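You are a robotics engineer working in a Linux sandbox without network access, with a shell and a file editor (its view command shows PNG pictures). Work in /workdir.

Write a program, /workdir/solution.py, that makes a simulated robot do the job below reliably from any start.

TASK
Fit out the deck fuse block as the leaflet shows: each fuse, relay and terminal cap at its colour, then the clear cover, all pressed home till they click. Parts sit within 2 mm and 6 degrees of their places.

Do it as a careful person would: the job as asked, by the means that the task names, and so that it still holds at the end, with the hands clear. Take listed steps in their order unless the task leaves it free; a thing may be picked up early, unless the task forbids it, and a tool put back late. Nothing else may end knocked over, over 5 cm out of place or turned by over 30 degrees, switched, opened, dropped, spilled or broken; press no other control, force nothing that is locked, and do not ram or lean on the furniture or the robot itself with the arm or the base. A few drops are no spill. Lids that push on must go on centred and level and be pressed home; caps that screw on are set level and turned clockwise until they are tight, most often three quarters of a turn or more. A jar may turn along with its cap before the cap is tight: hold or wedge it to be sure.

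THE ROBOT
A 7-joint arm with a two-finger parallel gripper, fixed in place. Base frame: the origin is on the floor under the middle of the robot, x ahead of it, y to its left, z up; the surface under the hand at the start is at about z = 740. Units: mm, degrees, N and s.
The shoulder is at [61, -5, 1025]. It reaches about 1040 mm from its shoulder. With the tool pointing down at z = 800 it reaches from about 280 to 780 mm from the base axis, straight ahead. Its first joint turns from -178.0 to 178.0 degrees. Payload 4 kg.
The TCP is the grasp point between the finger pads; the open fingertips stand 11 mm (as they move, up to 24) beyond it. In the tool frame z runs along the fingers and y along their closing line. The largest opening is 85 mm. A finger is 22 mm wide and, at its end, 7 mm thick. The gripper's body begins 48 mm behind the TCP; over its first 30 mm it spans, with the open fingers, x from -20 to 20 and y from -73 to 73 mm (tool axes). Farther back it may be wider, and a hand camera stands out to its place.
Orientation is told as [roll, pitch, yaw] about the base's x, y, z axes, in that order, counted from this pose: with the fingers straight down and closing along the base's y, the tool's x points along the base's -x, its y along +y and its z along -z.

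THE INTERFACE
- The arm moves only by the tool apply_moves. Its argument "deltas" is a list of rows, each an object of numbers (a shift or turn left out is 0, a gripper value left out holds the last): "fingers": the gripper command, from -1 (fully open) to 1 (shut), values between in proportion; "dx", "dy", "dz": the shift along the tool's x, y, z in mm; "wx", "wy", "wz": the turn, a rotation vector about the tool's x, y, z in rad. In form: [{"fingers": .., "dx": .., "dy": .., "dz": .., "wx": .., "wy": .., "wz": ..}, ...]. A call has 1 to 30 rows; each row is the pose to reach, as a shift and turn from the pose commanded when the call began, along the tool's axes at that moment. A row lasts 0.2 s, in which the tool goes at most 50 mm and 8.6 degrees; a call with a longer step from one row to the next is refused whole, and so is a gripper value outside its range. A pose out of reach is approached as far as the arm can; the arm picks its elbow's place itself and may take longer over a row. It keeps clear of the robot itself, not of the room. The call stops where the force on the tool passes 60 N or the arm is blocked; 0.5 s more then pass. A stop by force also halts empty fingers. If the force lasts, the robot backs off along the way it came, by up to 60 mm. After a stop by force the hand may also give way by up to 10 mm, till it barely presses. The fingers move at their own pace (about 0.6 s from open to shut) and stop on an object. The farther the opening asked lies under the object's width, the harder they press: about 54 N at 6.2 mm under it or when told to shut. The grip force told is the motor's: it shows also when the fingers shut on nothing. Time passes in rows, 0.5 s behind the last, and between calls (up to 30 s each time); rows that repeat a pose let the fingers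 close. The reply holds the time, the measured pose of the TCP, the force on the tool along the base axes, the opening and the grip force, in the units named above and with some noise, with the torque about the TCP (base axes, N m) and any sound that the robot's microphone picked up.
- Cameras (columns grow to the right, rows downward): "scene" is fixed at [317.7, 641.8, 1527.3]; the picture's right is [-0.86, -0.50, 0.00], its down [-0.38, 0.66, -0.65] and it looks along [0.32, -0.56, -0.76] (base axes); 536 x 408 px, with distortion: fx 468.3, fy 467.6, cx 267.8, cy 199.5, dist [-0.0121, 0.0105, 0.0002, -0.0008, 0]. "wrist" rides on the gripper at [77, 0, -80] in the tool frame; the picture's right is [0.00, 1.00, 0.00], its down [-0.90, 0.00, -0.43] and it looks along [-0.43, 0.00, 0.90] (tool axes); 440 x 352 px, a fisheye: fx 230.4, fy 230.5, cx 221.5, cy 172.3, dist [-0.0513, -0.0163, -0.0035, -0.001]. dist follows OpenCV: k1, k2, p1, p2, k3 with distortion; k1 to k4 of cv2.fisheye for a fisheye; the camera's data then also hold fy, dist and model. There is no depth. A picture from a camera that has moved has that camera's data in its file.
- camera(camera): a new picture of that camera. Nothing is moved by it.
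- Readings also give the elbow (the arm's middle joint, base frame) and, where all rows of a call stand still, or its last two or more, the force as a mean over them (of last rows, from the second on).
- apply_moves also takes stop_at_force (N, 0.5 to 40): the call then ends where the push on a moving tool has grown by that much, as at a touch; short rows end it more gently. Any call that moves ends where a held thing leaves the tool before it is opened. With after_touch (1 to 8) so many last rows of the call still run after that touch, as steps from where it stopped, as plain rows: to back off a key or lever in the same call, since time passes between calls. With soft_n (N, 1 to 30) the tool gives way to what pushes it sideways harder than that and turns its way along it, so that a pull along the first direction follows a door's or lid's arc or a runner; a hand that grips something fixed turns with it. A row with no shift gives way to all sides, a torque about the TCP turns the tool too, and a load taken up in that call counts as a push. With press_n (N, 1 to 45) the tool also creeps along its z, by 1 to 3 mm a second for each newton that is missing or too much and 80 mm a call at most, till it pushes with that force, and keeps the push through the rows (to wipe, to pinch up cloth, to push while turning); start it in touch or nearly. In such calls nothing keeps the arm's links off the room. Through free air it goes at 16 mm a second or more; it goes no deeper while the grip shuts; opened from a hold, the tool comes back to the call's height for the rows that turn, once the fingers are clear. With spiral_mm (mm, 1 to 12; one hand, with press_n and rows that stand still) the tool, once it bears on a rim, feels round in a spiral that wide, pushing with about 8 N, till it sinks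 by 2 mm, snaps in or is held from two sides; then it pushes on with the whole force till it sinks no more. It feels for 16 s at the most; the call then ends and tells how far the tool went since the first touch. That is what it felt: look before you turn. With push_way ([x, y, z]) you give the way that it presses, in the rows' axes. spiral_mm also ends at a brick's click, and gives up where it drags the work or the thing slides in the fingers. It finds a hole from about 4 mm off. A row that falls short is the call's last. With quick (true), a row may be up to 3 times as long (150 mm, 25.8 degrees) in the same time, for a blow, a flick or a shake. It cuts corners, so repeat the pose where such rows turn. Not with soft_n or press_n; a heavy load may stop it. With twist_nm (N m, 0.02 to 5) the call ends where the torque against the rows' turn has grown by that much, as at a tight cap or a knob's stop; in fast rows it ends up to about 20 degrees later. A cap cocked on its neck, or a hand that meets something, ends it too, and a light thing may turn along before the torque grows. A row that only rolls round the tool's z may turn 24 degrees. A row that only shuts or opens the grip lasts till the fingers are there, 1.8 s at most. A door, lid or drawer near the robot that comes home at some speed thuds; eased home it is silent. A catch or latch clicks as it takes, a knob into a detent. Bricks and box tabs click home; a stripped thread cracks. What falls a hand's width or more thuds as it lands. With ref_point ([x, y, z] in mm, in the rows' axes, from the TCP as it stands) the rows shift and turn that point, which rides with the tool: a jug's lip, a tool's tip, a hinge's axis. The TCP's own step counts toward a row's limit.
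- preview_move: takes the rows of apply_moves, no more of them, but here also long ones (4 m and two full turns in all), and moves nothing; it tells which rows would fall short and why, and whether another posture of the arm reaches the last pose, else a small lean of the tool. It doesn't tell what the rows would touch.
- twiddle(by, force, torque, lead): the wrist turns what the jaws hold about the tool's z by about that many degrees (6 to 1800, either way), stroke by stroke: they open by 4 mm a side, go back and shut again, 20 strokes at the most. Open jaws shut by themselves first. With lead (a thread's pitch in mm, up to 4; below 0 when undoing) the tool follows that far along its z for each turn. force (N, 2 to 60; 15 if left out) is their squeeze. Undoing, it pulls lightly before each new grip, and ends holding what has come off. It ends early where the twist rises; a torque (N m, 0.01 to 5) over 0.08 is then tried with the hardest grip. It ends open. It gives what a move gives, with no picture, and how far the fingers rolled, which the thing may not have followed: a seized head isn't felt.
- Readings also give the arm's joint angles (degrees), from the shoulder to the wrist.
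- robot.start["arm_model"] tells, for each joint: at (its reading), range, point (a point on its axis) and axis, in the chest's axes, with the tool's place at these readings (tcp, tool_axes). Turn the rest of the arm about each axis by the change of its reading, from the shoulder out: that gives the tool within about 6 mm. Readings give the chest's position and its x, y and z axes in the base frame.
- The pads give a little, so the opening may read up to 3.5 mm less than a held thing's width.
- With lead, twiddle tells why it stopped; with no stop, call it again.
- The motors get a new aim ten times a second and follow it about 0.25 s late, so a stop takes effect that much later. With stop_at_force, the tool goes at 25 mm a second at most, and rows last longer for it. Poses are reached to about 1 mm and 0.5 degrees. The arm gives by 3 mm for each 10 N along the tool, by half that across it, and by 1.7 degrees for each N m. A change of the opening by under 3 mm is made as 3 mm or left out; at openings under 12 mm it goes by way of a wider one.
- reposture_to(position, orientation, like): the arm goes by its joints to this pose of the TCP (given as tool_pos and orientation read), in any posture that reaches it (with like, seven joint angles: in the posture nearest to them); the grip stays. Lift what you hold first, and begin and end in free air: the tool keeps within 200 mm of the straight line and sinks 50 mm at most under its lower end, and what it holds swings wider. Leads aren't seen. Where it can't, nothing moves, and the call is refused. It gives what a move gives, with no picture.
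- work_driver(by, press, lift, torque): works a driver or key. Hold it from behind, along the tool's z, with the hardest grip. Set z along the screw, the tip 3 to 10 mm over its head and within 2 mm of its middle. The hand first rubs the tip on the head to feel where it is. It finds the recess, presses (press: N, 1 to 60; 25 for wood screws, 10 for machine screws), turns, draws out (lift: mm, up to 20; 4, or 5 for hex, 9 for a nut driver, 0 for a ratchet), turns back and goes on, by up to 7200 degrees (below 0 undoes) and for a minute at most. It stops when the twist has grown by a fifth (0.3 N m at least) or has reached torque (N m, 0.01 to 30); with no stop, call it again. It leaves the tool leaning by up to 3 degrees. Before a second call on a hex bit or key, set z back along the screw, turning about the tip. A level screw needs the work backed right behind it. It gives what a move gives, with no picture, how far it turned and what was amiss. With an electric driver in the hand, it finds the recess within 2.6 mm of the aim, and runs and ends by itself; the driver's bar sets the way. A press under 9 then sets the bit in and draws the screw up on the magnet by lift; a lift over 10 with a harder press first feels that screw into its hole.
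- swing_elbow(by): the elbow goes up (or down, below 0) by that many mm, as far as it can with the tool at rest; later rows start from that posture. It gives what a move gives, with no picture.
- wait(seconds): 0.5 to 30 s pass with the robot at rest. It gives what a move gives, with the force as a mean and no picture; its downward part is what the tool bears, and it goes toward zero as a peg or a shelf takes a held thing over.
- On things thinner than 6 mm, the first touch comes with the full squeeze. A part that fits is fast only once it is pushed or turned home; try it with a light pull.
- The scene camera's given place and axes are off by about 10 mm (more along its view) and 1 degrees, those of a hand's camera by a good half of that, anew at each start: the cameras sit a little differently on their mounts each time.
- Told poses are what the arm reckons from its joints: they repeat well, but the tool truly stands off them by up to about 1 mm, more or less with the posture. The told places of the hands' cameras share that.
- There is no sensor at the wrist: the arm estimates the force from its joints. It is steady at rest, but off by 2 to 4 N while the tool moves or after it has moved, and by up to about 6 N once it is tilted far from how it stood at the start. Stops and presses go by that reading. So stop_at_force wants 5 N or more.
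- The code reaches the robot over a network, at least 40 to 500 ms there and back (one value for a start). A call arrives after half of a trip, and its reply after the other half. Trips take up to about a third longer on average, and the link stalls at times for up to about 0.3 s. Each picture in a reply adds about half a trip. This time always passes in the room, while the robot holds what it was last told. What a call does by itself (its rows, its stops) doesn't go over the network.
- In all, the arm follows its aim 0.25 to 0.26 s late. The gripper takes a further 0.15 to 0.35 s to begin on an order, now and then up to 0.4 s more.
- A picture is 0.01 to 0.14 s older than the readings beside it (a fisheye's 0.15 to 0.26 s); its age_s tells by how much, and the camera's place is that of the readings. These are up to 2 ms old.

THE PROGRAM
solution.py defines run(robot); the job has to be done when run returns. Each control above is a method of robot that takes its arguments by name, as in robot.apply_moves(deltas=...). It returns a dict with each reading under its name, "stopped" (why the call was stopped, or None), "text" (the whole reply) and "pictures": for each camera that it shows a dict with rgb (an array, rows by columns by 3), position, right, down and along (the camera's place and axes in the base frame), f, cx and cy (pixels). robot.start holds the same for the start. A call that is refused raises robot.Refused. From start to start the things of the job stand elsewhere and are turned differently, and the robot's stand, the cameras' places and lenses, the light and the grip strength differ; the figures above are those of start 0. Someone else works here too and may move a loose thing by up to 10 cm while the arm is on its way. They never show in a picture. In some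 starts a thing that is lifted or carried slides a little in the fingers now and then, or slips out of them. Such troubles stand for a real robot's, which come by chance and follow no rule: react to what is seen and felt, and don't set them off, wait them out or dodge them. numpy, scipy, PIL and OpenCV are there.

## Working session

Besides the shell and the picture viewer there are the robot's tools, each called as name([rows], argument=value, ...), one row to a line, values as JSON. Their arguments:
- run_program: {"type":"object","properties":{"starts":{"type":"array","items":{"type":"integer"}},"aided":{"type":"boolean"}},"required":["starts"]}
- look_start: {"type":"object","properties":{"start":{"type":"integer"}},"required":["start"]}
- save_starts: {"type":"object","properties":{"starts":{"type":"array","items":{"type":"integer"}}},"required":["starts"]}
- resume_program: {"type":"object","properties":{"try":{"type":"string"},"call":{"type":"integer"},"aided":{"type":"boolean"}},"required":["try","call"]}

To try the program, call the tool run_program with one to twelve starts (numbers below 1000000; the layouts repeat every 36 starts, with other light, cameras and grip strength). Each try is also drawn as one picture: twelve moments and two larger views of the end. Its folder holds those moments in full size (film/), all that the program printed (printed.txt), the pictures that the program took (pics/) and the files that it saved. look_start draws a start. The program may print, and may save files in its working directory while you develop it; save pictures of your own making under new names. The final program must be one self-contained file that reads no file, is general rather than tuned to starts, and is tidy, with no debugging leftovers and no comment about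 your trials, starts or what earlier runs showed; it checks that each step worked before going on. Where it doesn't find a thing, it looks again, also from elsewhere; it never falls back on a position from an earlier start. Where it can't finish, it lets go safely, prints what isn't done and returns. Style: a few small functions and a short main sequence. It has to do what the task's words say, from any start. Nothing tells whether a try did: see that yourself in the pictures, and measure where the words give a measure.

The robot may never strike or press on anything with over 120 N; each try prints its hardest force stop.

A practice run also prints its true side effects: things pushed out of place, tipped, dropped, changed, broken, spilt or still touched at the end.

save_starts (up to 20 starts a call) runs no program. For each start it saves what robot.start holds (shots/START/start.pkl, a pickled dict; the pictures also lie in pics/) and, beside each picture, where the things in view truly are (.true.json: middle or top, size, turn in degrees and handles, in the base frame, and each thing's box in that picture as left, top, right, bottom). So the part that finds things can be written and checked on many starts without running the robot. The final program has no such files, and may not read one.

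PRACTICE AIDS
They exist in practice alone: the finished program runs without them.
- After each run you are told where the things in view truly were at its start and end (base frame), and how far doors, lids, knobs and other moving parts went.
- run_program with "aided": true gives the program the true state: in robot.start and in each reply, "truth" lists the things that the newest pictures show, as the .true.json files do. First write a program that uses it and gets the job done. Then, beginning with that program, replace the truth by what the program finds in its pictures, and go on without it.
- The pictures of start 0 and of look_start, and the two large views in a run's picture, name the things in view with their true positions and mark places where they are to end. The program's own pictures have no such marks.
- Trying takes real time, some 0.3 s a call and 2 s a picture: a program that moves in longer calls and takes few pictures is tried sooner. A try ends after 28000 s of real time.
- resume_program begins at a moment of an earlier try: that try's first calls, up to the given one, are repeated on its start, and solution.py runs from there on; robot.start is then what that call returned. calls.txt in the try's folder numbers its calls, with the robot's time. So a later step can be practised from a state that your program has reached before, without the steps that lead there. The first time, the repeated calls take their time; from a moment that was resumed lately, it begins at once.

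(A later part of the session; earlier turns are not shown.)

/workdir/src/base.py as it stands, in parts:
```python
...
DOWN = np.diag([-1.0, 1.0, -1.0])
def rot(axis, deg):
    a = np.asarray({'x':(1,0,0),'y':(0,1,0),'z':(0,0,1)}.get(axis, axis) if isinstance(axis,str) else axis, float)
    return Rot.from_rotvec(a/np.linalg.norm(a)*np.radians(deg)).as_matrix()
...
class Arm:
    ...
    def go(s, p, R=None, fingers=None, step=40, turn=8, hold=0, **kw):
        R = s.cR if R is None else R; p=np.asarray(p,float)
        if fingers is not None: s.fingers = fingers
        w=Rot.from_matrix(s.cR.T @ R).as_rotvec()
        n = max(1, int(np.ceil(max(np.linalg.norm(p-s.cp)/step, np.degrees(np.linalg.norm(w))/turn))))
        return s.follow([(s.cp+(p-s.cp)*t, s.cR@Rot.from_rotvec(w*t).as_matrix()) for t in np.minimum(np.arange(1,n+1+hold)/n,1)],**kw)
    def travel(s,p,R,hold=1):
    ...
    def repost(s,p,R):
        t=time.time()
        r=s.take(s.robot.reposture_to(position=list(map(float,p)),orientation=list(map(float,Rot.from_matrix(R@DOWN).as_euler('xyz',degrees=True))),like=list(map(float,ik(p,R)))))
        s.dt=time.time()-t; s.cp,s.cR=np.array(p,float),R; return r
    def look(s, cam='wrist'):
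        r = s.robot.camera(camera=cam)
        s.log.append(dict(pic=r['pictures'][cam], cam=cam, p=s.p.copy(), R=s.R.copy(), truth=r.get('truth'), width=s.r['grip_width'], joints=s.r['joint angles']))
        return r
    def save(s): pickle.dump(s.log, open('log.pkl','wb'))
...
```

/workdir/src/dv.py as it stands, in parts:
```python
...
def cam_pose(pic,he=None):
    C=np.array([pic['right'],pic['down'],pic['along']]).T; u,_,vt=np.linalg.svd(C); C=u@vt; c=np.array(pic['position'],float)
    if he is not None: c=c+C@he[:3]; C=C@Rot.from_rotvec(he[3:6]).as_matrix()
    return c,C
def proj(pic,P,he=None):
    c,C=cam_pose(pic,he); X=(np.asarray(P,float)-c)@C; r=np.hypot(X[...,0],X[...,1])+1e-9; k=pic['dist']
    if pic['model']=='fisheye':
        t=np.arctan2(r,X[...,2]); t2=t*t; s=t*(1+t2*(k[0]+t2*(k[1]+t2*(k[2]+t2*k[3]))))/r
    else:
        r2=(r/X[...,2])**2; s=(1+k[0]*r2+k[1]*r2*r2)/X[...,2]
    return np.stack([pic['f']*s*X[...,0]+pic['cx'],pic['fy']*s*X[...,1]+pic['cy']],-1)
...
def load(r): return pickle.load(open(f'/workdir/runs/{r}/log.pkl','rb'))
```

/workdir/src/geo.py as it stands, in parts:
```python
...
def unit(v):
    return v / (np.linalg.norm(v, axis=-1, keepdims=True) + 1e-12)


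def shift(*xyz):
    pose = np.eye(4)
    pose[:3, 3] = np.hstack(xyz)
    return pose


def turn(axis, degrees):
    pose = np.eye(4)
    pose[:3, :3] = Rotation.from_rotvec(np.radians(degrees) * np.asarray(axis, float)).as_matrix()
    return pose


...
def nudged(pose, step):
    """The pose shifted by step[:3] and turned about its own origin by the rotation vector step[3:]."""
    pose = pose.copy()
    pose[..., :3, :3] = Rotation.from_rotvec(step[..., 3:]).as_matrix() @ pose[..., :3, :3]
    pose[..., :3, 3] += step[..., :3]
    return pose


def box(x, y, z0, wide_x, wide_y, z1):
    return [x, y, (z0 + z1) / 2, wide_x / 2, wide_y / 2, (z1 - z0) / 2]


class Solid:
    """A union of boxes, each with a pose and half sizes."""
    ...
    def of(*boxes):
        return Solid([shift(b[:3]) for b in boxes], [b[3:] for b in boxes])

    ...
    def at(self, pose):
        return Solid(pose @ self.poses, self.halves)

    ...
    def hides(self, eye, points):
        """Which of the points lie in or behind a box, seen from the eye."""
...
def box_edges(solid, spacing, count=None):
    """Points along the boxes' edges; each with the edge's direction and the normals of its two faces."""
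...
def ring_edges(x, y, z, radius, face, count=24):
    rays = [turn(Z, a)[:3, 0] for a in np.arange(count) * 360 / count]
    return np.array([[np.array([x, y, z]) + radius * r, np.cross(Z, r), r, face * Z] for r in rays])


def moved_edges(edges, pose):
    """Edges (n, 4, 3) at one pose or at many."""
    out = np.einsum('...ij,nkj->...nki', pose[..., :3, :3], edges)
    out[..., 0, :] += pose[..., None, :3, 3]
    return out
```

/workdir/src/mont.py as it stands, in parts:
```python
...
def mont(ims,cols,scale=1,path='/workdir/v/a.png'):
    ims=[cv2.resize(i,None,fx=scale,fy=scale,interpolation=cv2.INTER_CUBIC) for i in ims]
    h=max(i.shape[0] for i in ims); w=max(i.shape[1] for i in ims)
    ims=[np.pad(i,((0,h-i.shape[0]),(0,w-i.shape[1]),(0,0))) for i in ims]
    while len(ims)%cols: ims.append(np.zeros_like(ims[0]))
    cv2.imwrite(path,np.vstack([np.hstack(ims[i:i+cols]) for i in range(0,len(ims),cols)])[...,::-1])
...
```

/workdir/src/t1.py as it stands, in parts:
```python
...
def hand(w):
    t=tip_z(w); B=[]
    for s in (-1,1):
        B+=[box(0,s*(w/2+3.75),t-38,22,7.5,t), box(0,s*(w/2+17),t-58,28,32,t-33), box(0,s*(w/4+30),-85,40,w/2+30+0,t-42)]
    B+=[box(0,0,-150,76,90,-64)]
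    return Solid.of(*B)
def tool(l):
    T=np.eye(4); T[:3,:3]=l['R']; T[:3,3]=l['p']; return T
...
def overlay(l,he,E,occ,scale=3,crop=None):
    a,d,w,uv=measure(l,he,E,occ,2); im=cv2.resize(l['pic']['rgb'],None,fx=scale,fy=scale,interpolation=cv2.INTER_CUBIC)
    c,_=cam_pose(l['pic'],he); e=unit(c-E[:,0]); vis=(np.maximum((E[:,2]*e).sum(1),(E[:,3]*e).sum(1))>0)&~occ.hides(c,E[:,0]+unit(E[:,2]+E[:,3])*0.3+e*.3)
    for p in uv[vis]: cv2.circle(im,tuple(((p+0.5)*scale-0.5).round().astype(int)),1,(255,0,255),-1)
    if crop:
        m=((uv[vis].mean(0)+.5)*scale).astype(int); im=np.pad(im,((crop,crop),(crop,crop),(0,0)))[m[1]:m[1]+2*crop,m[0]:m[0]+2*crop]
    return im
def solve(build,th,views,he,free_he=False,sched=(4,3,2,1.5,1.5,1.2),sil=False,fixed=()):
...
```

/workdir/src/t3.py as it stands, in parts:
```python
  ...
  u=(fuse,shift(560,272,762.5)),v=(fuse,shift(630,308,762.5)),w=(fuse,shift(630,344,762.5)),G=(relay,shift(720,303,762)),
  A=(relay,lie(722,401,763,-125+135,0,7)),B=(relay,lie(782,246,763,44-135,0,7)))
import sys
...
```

View /workdir/v/a.png

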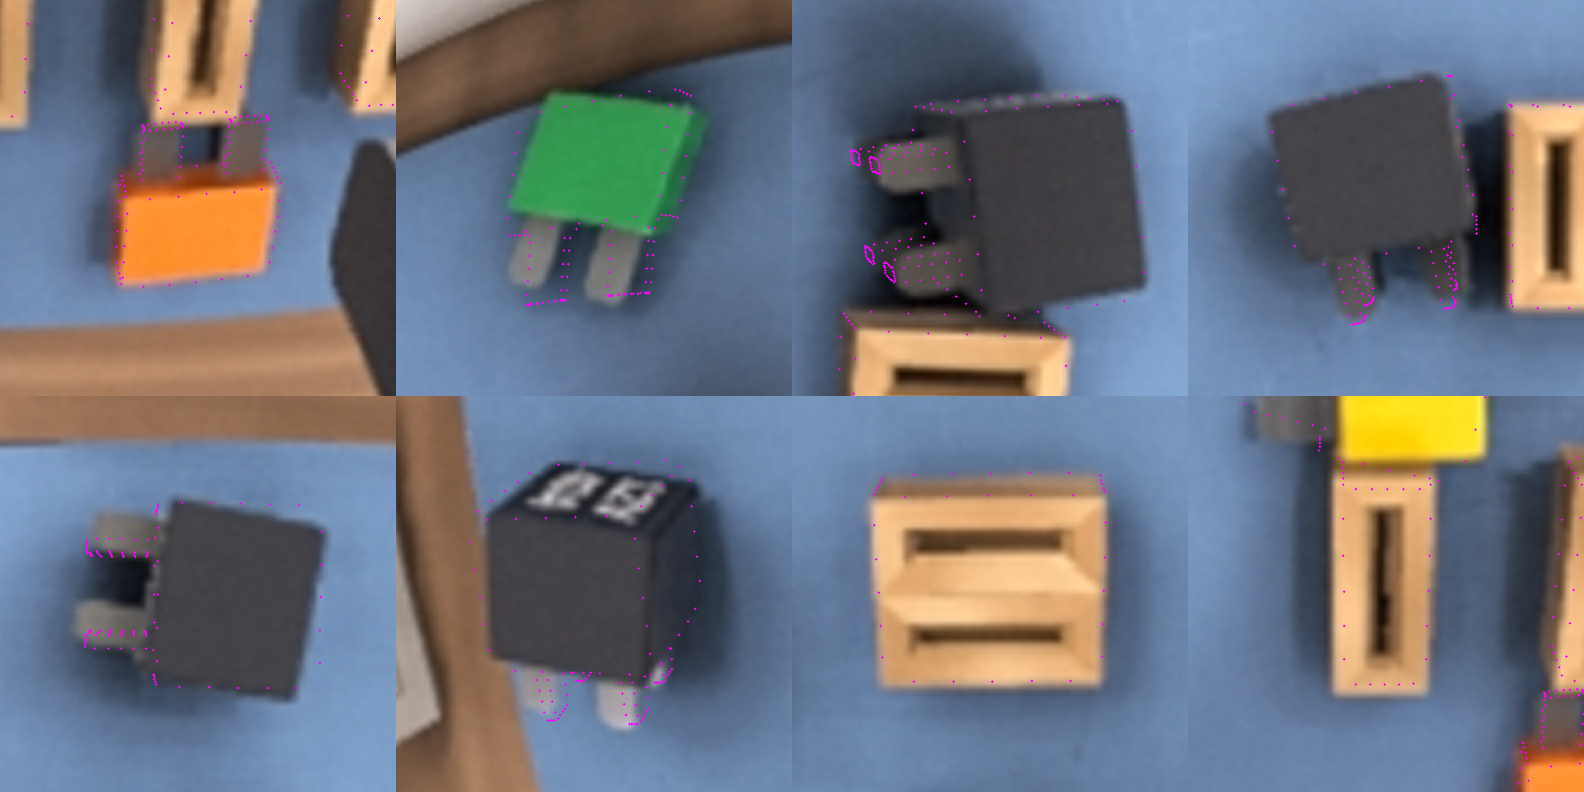

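```bash
cd /workdir/src; sed -i 's/-125+135,0,7/-125+135,90,7/; s/44-135,0,7/44-135-8,90,7/; s/bt=2,/bt=1,/; s/pt=2,/pt=1,/; s/bl=12.6/bl=12.5/; s/hw=13/hw=14/' t3.py; python3 t3.py 1; cat > t4.py <<'EOF'
from t1 import *
def block(T):
    B=[box(0,0,-24,168,280,-18),box(0,0,-18,149.2,259.5,0)]
    S=[box(s*26,25*i,0,33.8,11.1,13.5) for s in (-1,1) for i in range(5)]+[box(s*46,-55,0,33.9,29.4,13.3) for s in (-1,0,1)]
    e=box_edges(Solid.of(*[box(s*58,25*i,-0.01,14,21.8,0) for s in (-1,1) for i in range(5)]),0,4)
    E=[box_edges(Solid.of(B[1]),8),box_edges(Solid.of(*S),0,5),e[(e[:,2,2]+e[:,3,2])>0.5]]+[ring_edges(s*32,-106,0,17,1) for s in (-1,1)]
    return moved_edges(np.vstack(E),T),Solid.of(*B,*S).at(T)
b=lambda t: block(nudged(shift(t['x'],t['y'],t['z']),np.r_[0,0,0,np.radians([t['a'],t['b'],t['c']])]))
if __name__=='__main__':
  for run,o in (('006_start0',(675,45)),('006_start3',(625,-255))):
    L=load(run); th=dict(x=o[0],y=o[1],z=773,a=0,b=0,c=0)
    th,he=solve(b,th,L[1:14],np.zeros(6),True,sched=(12,10,8,6,4,3,2,1.5,1.2),fixed='ab'); np.save(f'../he_{run}.npy',he)
    for l in L[1:14]:
        import io,contextlib
        with contextlib.redirect_stdout(io.StringIO()): t,_=solve(b,dict(th),[l],he,sched=(3,2,1.5,1.2))
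        print(l['p'].round(),np.array([t[k]-th[k] for k in 'xyzabc']))
EOF
python3 t4.py
```

```text
fw=28.70 ft=8.48 fh=21.19 bx=8.14 bl=12.47 bw=7.87 bt=0.40 rw=27.14 rh=24.03 px=7.36 py=7.40 pl=11.39 pw=6.34 pt=0.47 h0=560.25 hy=236.38 hl=37.56 hw=15.07 hz=762.28 k0=720.16 ky=241.47 kl=34.30 kw=29.97 kz=762.51 ox=0.37 oy=0.49 oz=-0.03 oa=-0.45(±0.3) ob=-0.01(±0.3) oc=-0.17(±0.2) gx=-1.35 gy=1.04 gz=-0.03 ga=0.46(±0.3) gb=-0.11(±0.3) gc=-13.93(±0.2) yx=-0.99 yy=0.03 yz=0.07 ya=1.25(±0.3) yb=0.86(±0.3) yc=13.42 ux=0.30 uy=0.19 uz=-0.37 ua=0.27(±0.3) ub=0.28(±0.3) uc=-0.10(±0.3) vx=0.01 vy=0.58 vz=-0.03 va=0.33(±0.3) vb=0.89(±0.3) vc=0.02(±0.3) wx=-0.15 wy=0.66 wz=-0.31 wa=0.86(±0.2) wb=1.19(±0.3) wc=0.29(±0.2) Gx=0.16 Gy=0.51 Gz=0.71 Ga=0.92(±0.2) Gb=0.01(±0.2) Gc=-0.00(±0.3) Ax=1.13 Ay=-0.14 Az=0.01 Aa=-0.22(±0.2) Ab=-0.17(±0.2) Ac=1.78 Bx=0.27 By=0.36 Bz=0.19 Ba=0.94(±0.2) Bb=0.09(±0.2) Bc=-1.68(±0.2) | med res 0.26 he [-5.94  2.83 -1.86] [ 0.59 -0.07  0.29]
x=675.20 y=45.25 z=772.43 c=0.06 | med res 0.21 he [-5.95  2.78 -1.89] [ 0.57 -0.07  0.28]
[640.  30. 900.] [ 0.2   0.18  0.15  0.03 -0.01 -0.01]
[640.  80. 830.] [-0.1   0.05 -0.01 -0.07 -0.06 -0.02]
[640. -30. 830.] [-0.1   0.05  0.06 -0.11  0.05  0.01]
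[680.  30. 830.] [-0.03 -0.14  0.2   0.15 -0.18  0.06]
[680. -70. 830.] [-0.03 -0.25  0.62  0.26 -0.3  -0.02]
[680.  20. 851.] [-0.16 -0.31  0.13  0.31 -0.19  0.01]
[690.  -0. 840.] [-0.16 -0.08  0.31  0.05 -0.25  0.05]
[680.  50. 830.] [-0.12 -0.11 -0.17 -0.16 -0.01 -0.03]
[680. -30. 830.] [ 0.01 -0.07 -0.1  -0.12 -0.08  0.01]
[680.  21. 851.] [-0.   -0.24 -0.28 -0.2  -0.27 -0.  ]
[690.   1. 840.] [ 0.07  0.23 -0.06  0.04 -0.22 -0.02]
[660.  30. 850.] [-0.1   0.04 -0.42  0.01 -0.06 -0.02]
[629.  31. 850.] [ 0.19  0.15  0.2  -0.1   0.02 -0.02]
x=624.91 y=-254.83 z=772.35 c=-0.07 | med res 0.27 he [ 3.82  0.48 -5.57] [-0.34 -0.45 -0.69]
[ 590. -270.  900.] [ 0.27  0.21 -0.71  0.12  0.22  0.01]
[ 590. -219.  830.] [-0.07 -0.14 -0.17  0.05 -0.03 -0.04]
[ 590. -330.  830.] [ 0.05 -0.18 -0.01  0.12 -0.1  -0.02]
[ 630. -270.  830.] [-0.03 -0.09  0.23  0.23 -0.2   0.02]
[ 630. -370.  830.] [ 0.49 -0.05  1.26  0.72 -0.08 -0.22]
[ 630. -280.  850.] [-0.47 -0.29  0.08  0.19 -0.18 -0.03]
[ 640. -300.  840.] [ 0.    0.07  0.2   0.02 -0.15  0.03]
[ 630. -250.  830.] [-0.01 -0.06  0.36 -0.09 -0.13  0.  ]
[ 630. -330.  830.] [-0.11  0.   -0.17 -0.04 -0.26 -0.04]
[ 630. -280.  850.] [-0.08  0.03 -0.14 -0.16 -0.28 -0.01]
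[ 610. -270.  850.] [-0.09  0.19 -0.16  0.1  -0.04 -0.04]
[ 580. -270.  850.] [-0.06  0.16 -0.1  -0.   -0.    0.05]
[520.  -0. 900.] [-0.24 -1.2  -0.05 -0.84  0.12 -0.09]
```

View /workdir/v/a.png

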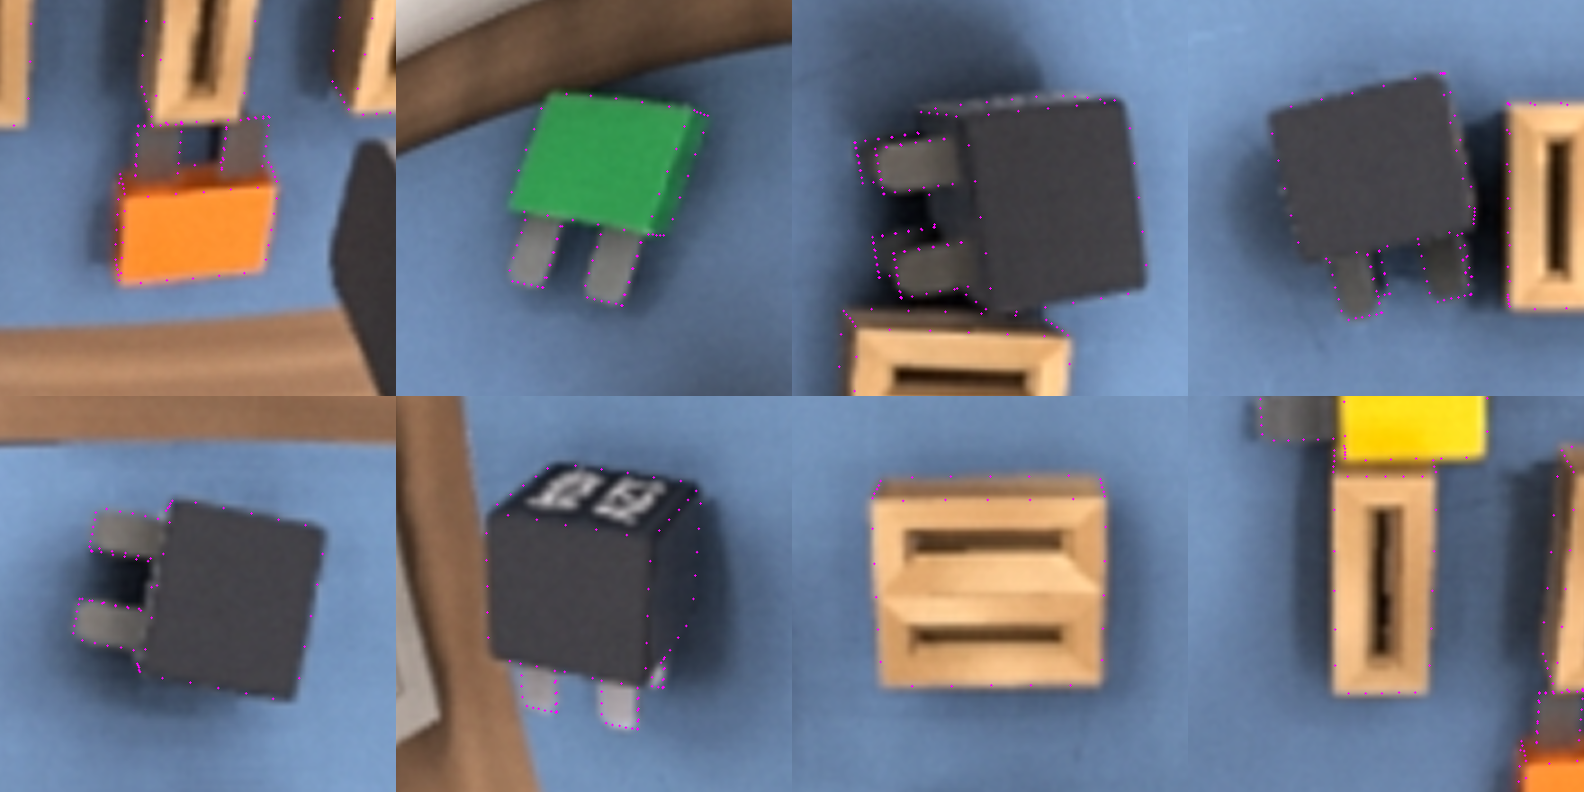

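```bash
cd /workdir/src; cat > t5.py <<'EOF'
from t1 import *
L=load('006_start0'); he=np.load('../he0.npy')
def build(t):
    T=shift(t['x'],t['y'],749)@turn(Z,t['c'])
    H=Solid.of(box(0,0,t['h0'],t['hw'],t['hl'],t['h1'])); S=Solid.of(box(0,0,0,t['w'],t['l'],t['h']))
    return moved_edges(np.vstack([box_edges(H,0,10),box_edges(S,0,20)]),T),H.at(T)
th=dict(x=715,y=-232,c=6,h0=46,hw=10,hl=48,h1=62,w=98,l=139,h=46)
th,_=solve(build,th,L[25:29],he,sched=(5,4,3,2,2,1.5))
E,occ=build(th); ims=[overlay(L[i],he,E,occ,3,330) for i in (26,27)]
def b2(t): 
    return np.vstack([ring_edges(t['x'],t['y'],749+t['h'],t['r'],1,40),ring_edges(t['x'],t['y'],749,t['r0'],-1,40)]),Solid.of(box(0,0,0,1,1,1))
th,_=solve(b2,dict(x=528,y=-67,h=25,r=11,r0=11),L[29:32],he,sched=(4,3,2,1.5),sil=True)
E,occ=b2(th); ims.append(cv2.resize(overlay(L[30],he,E,occ,6,200),(660,660)))
mont(ims,3,0.8)
# hand overlay
L4=load('004_start0'); ims=[]
for i in (-8,-5,-3):
    l=L4[i]; H=hand(l['width']).at(tool(l)); E=box_edges(H,1.5); im=cv2.resize(l['pic']['rgb'],None,fx=2,fy=2,interpolation=cv2.INTER_CUBIC)
    im=(255*(im/255.)**0.55).astype(np.uint8); c,_=cam_pose(l['pic'],he); e=unit(c-E[:,0]); vis=~H.hides(c,E[:,0]+unit(E[:,2]+E[:,3])*0.3+e*.3)
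    for p in proj(l['pic'],E[vis,0],he): cv2.circle(im,tuple(((p+0.5)*2-0.5).round().astype(int)),1,(255,0,255),-1)
    ims.append(im[300:,150:730])
mont(ims,3,0.95,'../v/b.png')
EOF
python3 t5.py
```

```text
x=715.21 y=-231.72 c=6.27 h0=41.20(±0.2) hw=10.83 hl=47.97 h1=60.10 w=98.01 l=138.95(±0.2) h=39.91(±0.2) | med res 0.23 he [-5.94  2.83 -1.86] [ 0.59 -0.07  0.29]
x=528.31 y=-66.84 h=21.59 r=10.80 r0=10.83 | med res 0.14 he [-5.94  2.83 -1.86] [ 0.59 -0.07  0.29]
```

View /workdir/v/a.png

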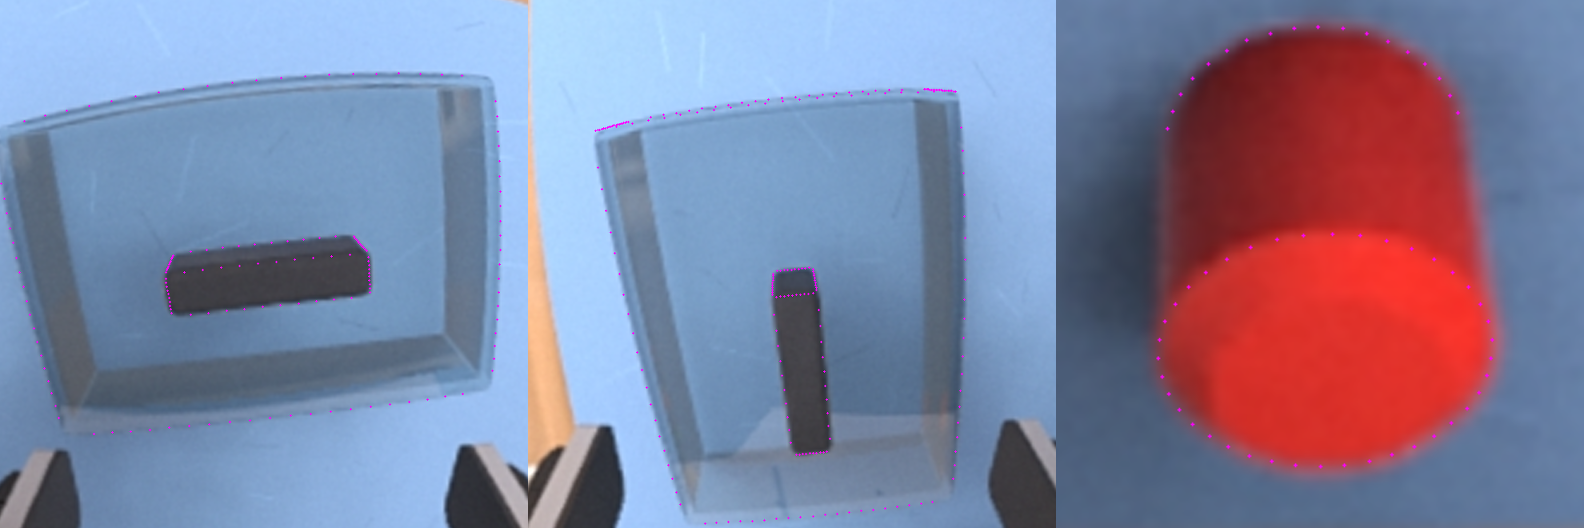

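View /workdir/v/b.png

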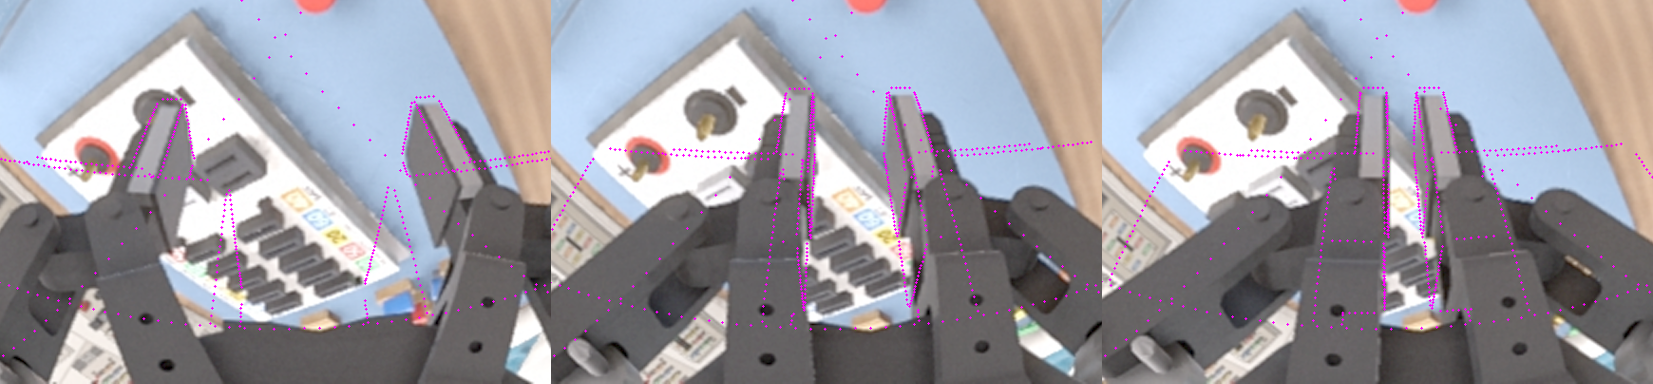

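```bash
cd /workdir
cat src/base.py > solution.py; cat >> solution.py <<'EOF'
def run(robot):
    a = Arm(robot)
    s=robot.start['pictures']['scene']; c=np.array(s['position']); al=np.array(s['along']); rt=np.array(s['right']); dn=np.array(s['down'])
    mid=c+al*400
    for x,y,z in [(rt,None,dn),(None,rt,dn)]:
        if x is None: x=np.cross(y,z)
        else: y=np.cross(z,x)
        for sg in (1,-1):
            R=np.array([x*sg,y*sg,z]).T; u,_,vt=np.linalg.svd(R); R=u@vt
            try: a.repost(mid+R[:,2]*90,R)
            except robot.Refused as e: print('ref'); continue
            for f in (-1,0.15,0.62):
                a.go(a.cp,fingers=f,hold=3); a.look('scene')
    a.save()
EOF
```

```text
(no output)
```

run_program(starts=[2])

```text
start 2: the program ran to its end; ended at 55 s after 28 calls; force stops 0; side effects: none; picture: runs/007_start2/film.png
truly, at the start (base frame, mm): blue maxi fuse middle [554.0, -46.0, 753.0], turned -142.0 degrees; blue maxi fuse middle [630.0, 36.0, 767.0], turned -90.0 degrees; yellow maxi fuse middle [548.0, 204.0, 753.0], turned 177.0 degrees; yellow maxi fuse middle [630.0, 180.0, 767.0], turned -90.0 degrees; orange maxi fuse middle [560.0, 108.0, 767.0], turned -90.0 degrees; orange maxi fuse middle [630.0, 108.0, 767.0], turned -90.0 degrees; green maxi fuse middle [560.0, 144.0, 767.0], turned -90.0 degrees; green maxi fuse middle [630.0, 144.0, 767.0], turned -90.0 degrees; red maxi fuse middle [550.0, 27.0, 767.0], turned -90.0 degrees; red maxi fuse middle [630.0, 72.0, 767.0], turned -90.0 degrees; black plug-in relay middle [682.0, 152.0, 763.0], turned -48.0 degrees; grey plug-in relay middle [720.0, 103.0, 769.0], turned -90.0 degrees; black plug-in relay middle [799.0, 6.0, 763.0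], turned 8.0 degrees; red terminal cap middle [557.0, -314.0, 761.0], turned -180.0 degrees; black terminal cap middle [590.0, -407.0, 761.0], turned 44.0 degrees; clear fuse cover middle [733.0, -428.0, 780.0], turned -13.0 degrees
truly, at the end (base frame, mm): blue maxi fuse middle [554.0, -46.0, 753.0], turned -142.0 degrees; blue maxi fuse middle [630.0, 36.0, 767.0], turned -90.0 degrees; yellow maxi fuse middle [548.0, 204.0, 753.0], turned 177.0 degrees; yellow maxi fuse middle [630.0, 180.0, 767.0], turned -90.0 degrees; orange maxi fuse middle [560.0, 108.0, 767.0], turned -90.0 degrees; orange maxi fuse middle [630.0, 108.0, 767.0], turned -90.0 degrees; green maxi fuse middle [560.0, 144.0, 767.0], turned -90.0 degrees; green maxi fuse middle [630.0, 144.0, 767.0], turned -90.0 degrees; red maxi fuse middle [550.0, 27.0, 767.0], turned -90.0 degrees; red maxi fuse middle [630.0, 72.0, 767.0], turned -90.0 degrees; black plug-in relay middle [682.0, 152.0, 763.0], turned -48.0 degrees; grey plug-in relay middle [720.0, 103.0, 769.0], turned -90.0 degrees; black plug-in relay middle [799.0, 6.0, 763.0], turned 8.0 degrees; red terminal cap middle [557.0, -314.0, 761.0], turned -180.0 degrees; black terminal cap middle [590.0, -407.0, 761.0], turned 44.0 degrees; clear fuse cover middle [733.0, -428.0, 780.0], turned -13.0 degrees
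```

```bash
cd /workdir/src; cat > t6.py <<'EOF'
from t1 import *
L=load('007_start2'); print(len(L))
def flat(l,ax,off=(0,0,0),s=2.6):
    U,W=np.meshgrid(np.arange(-110,120,1/s),np.arange(-230,45,1/s)); P=np.zeros(U.shape+(3,)); P[...,ax]=U; P[...,2]=W
    uv=proj(l['pic'],(P+off)@l['R'].T+l['p']).astype(np.float32); im=cv2.remap(l['pic']['rgb'],uv[...,0],uv[...,1],cv2.INTER_CUBIC); im=(255*(im/255.)**0.55).astype(np.uint8)
    for u in range(-100,120,20):
        for w in range(-220,45,20): cv2.circle(im,(int((u+110)*s),int((w+230)*s)),3 if u==0 or w==0 else 1,(255,0,0),-1)
    return im
mont([flat(L[i],0) for i in (0,2,5)]+[flat(L[i],1) for i in (6,7,8)],3,0.9)
EOF
python3 t6.py
```

```text
12
```

View /workdir/v/a.png

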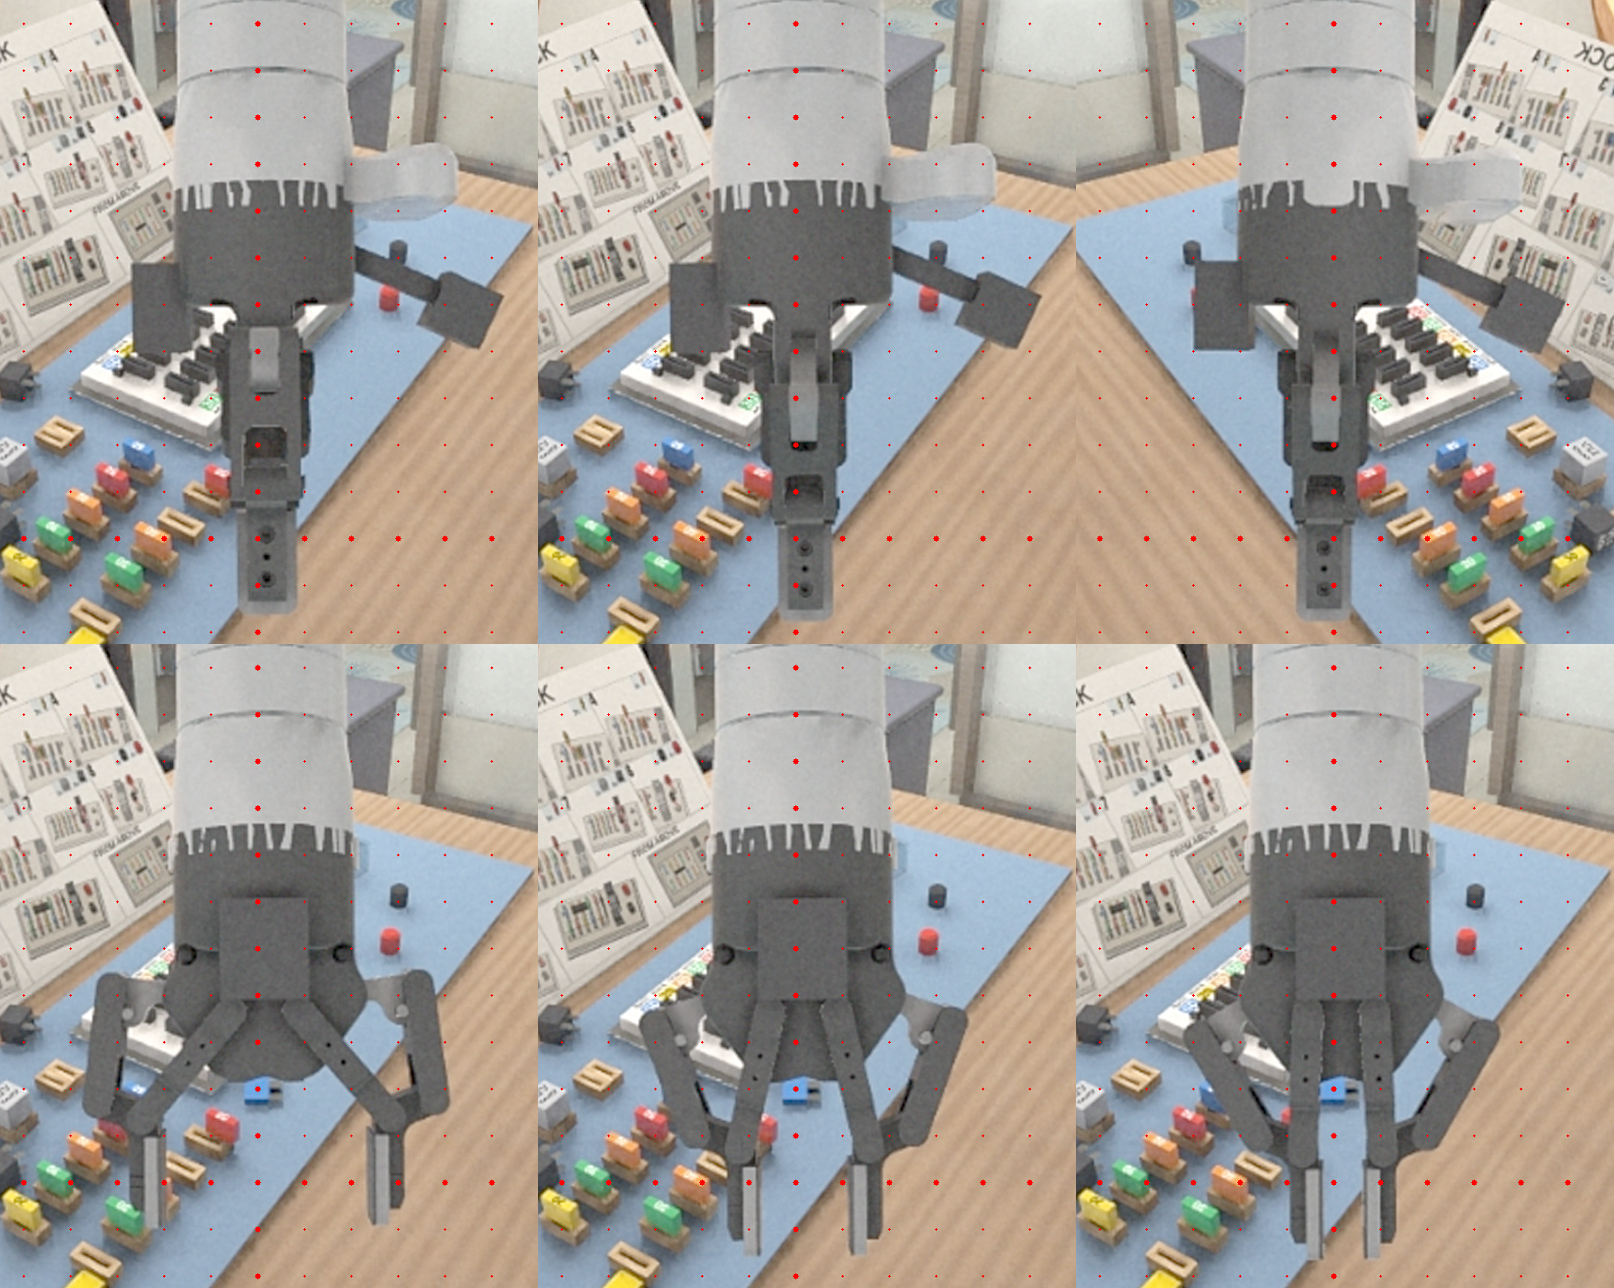

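```bash
cd /workdir
cat src/base.py > solution.py; cat >> solution.py <<'EOF'
def F(w): return 1-2*w/85.
def tipz(w): return 11+np.sqrt(57.5**2-(w/2-5.7)**2)-44
def run(robot):
    np.set_printoptions(precision=1,suppress=True)
    a = Arm(robot); out=open('out.txt','w')
    def say(tag,r):
        ex=[l for l in r['text'].split('\n') if l.split(':')[0] not in ('time_s','tool_pos','orientation','ft_force','ft_torque','grip_width','grasp_force','joint angles','elbow','chest position','chest axes') and 'allow' not in l]
        print(tag,r['time_s'],a.p,'cz',a.cp[2].round(1),r['ft_force'],r['grip_width'],r['grasp_force'],ex,[k for k in r if k not in robot.start and 'allow' not in k] or '',file=out,flush=True)
    a.repost([500,0,1000],rot('z',180)@DOWN)
    def pick(p,w,R,sq=8):
        p=np.array(p,float)+[0,0,tipz(w)]
        a.fingers=F(w+8); a.travel(p+[0,0,70],R); a.go(p,step=20); say('shut',a.go(p,fingers=F(w-sq),hold=1)); say('up',a.go(p+[0,0,70],step=20)); a.look()
    def put(p,w,R,zs):
        p=np.array(p,float)+[0,0,tipz(w)]
        a.travel(p+[0,0,60],R); a.go(p+[0,0,24],step=20,hold=1); a.look(); print('goal',p,file=out)
        for dz in zs:
            r=a.go(p+[0,0,dz],step=3,hold=2); say(dz,r)
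            if 'click' in r['text'] or r['stopped']: break
        a.look(); say('relax',a.go(p+[0,0,0],hold=2)); say('pull',a.go(p+[0,0,2],hold=2)); a.go(p,hold=0); say('open',a.go(p,fingers=F(w+8),hold=1)); a.go(p+[0,0,60],step=20,hold=1); a.look()
    R=rot('z',180)@DOWN; zs=[12,8,5,3,1.5,0,-1.5,-3,-5,-7,-9,-11,-13]
    pick([560,272,762.4+7],9,R); put([649,120,786.5+7],9,R,zs)
    pick([630,308,762.4+7],9,R); put([649,45,786.5+7],9,rot('z',180)@DOWN,zs)
    R2=rot('z',180)@rot('y',15)@DOWN
    pick([720-4,303,762.5+8],28,R2); put([675-4,-10,786.3+8],28,R2,zs)
    pick([528.2,-66.9,749+8],22,R); put([707,-61,777.5+8],22,R,[18,14]+zs)
    a.travel([700,-232,900],R)
    pick([715.2,-231.7,749+46],11,rot('z',96.3)@DOWN); a.go(a.cp+[0,0,20]); put([675,95,773+46],11,rot('z',90)@DOWN,zs)
    a.save()
EOF
```

```text
(no output)
```

run_program(starts=[0], aided=true)

```text
start 0: the program ran to its end; ended at 216 s after 145 calls; force stops 0; side effects: none; picture: runs/008_start0/film.png
truly, at the start (base frame, mm): blue maxi fuse middle [580.0, 243.0, 767.0], turned -117.0 degrees; blue maxi fuse middle [630.0, 236.0, 767.0], turned -90.0 degrees; yellow maxi fuse middle [594.0, 382.0, 753.0], turned 76.0 degrees; yellow maxi fuse middle [630.0, 380.0, 767.0], turned -90.0 degrees; orange maxi fuse middle [518.0, 339.0, 753.0], turned 3.0 degrees; orange maxi fuse middle [630.0, 308.0, 767.0], turned -90.0 degrees; green maxi fuse middle [595.0, 442.0, 753.0], turned -95.0 degrees; green maxi fuse middle [630.0, 344.0, 767.0], turned -90.0 degrees; red maxi fuse middle [560.0, 272.0, 767.0], turned -90.0 degrees; red maxi fuse middle [630.0, 272.0, 767.0], turned -90.0 degrees; black plug-in relay middle [722.0, 401.0, 763.0], turned -125.0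 degrees; grey plug-in relay middle [720.0, 303.0, 769.0], turned -90.0 degrees; black plug-in relay middle [782.0, 246.0, 763.0], turned 44.0 degrees; red terminal cap middle [528.0, -67.0, 761.0], turned 151.0 degrees; black terminal cap middle [529.0, -211.0, 761.0], turned 31.0 degrees; clear fuse cover middle [715.0, -232.0, 780.0], turned 96.0 degrees
truly, at the end (base frame, mm): blue maxi fuse middle [587.0, 260.0, 761.0], turned -16.0 degrees; blue maxi fuse middle [630.0, 236.0, 767.0], turned -90.0 degrees; yellow maxi fuse middle [594.0, 382.0, 753.0], turned 77.0 degrees; yellow maxi fuse middle [630.0, 380.0, 767.0], turned -90.0 degrees; orange maxi fuse middle [519.0, 339.0, 753.0], turned 3.0 degrees; orange maxi fuse middle [650.0, 45.0, 791.0], turned -90.0 degrees; green maxi fuse middle [595.0, 442.0, 753.0], turned -95.0 degrees; green maxi fuse middle [630.0, 344.0, 767.0], turned -90.0 degrees; red maxi fuse middle [650.0, 120.0, 791.0], turned -90.0 degrees; red maxi fuse middle [630.0, 272.0, 767.0], turned -90.0 degrees; black plug-in relay middle [723.0, 401.0, 763.0], turned -139.0 degrees; grey plug-in relay middle [676.0, -10.0, 804.0], turned -90.0 degrees; black plug-in relay middle [783.0, 246.0, 763.0], turned 46.0 degrees; red terminal cap middle [708.0, -61.0, 793.0], turned 151.0 degrees; black terminal cap middle [529.0, -211.0, 761.0], turned 31.0 degrees; clear fuse cover middle [676.0, 95.0, 804.0], turned 90.0 degrees
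```

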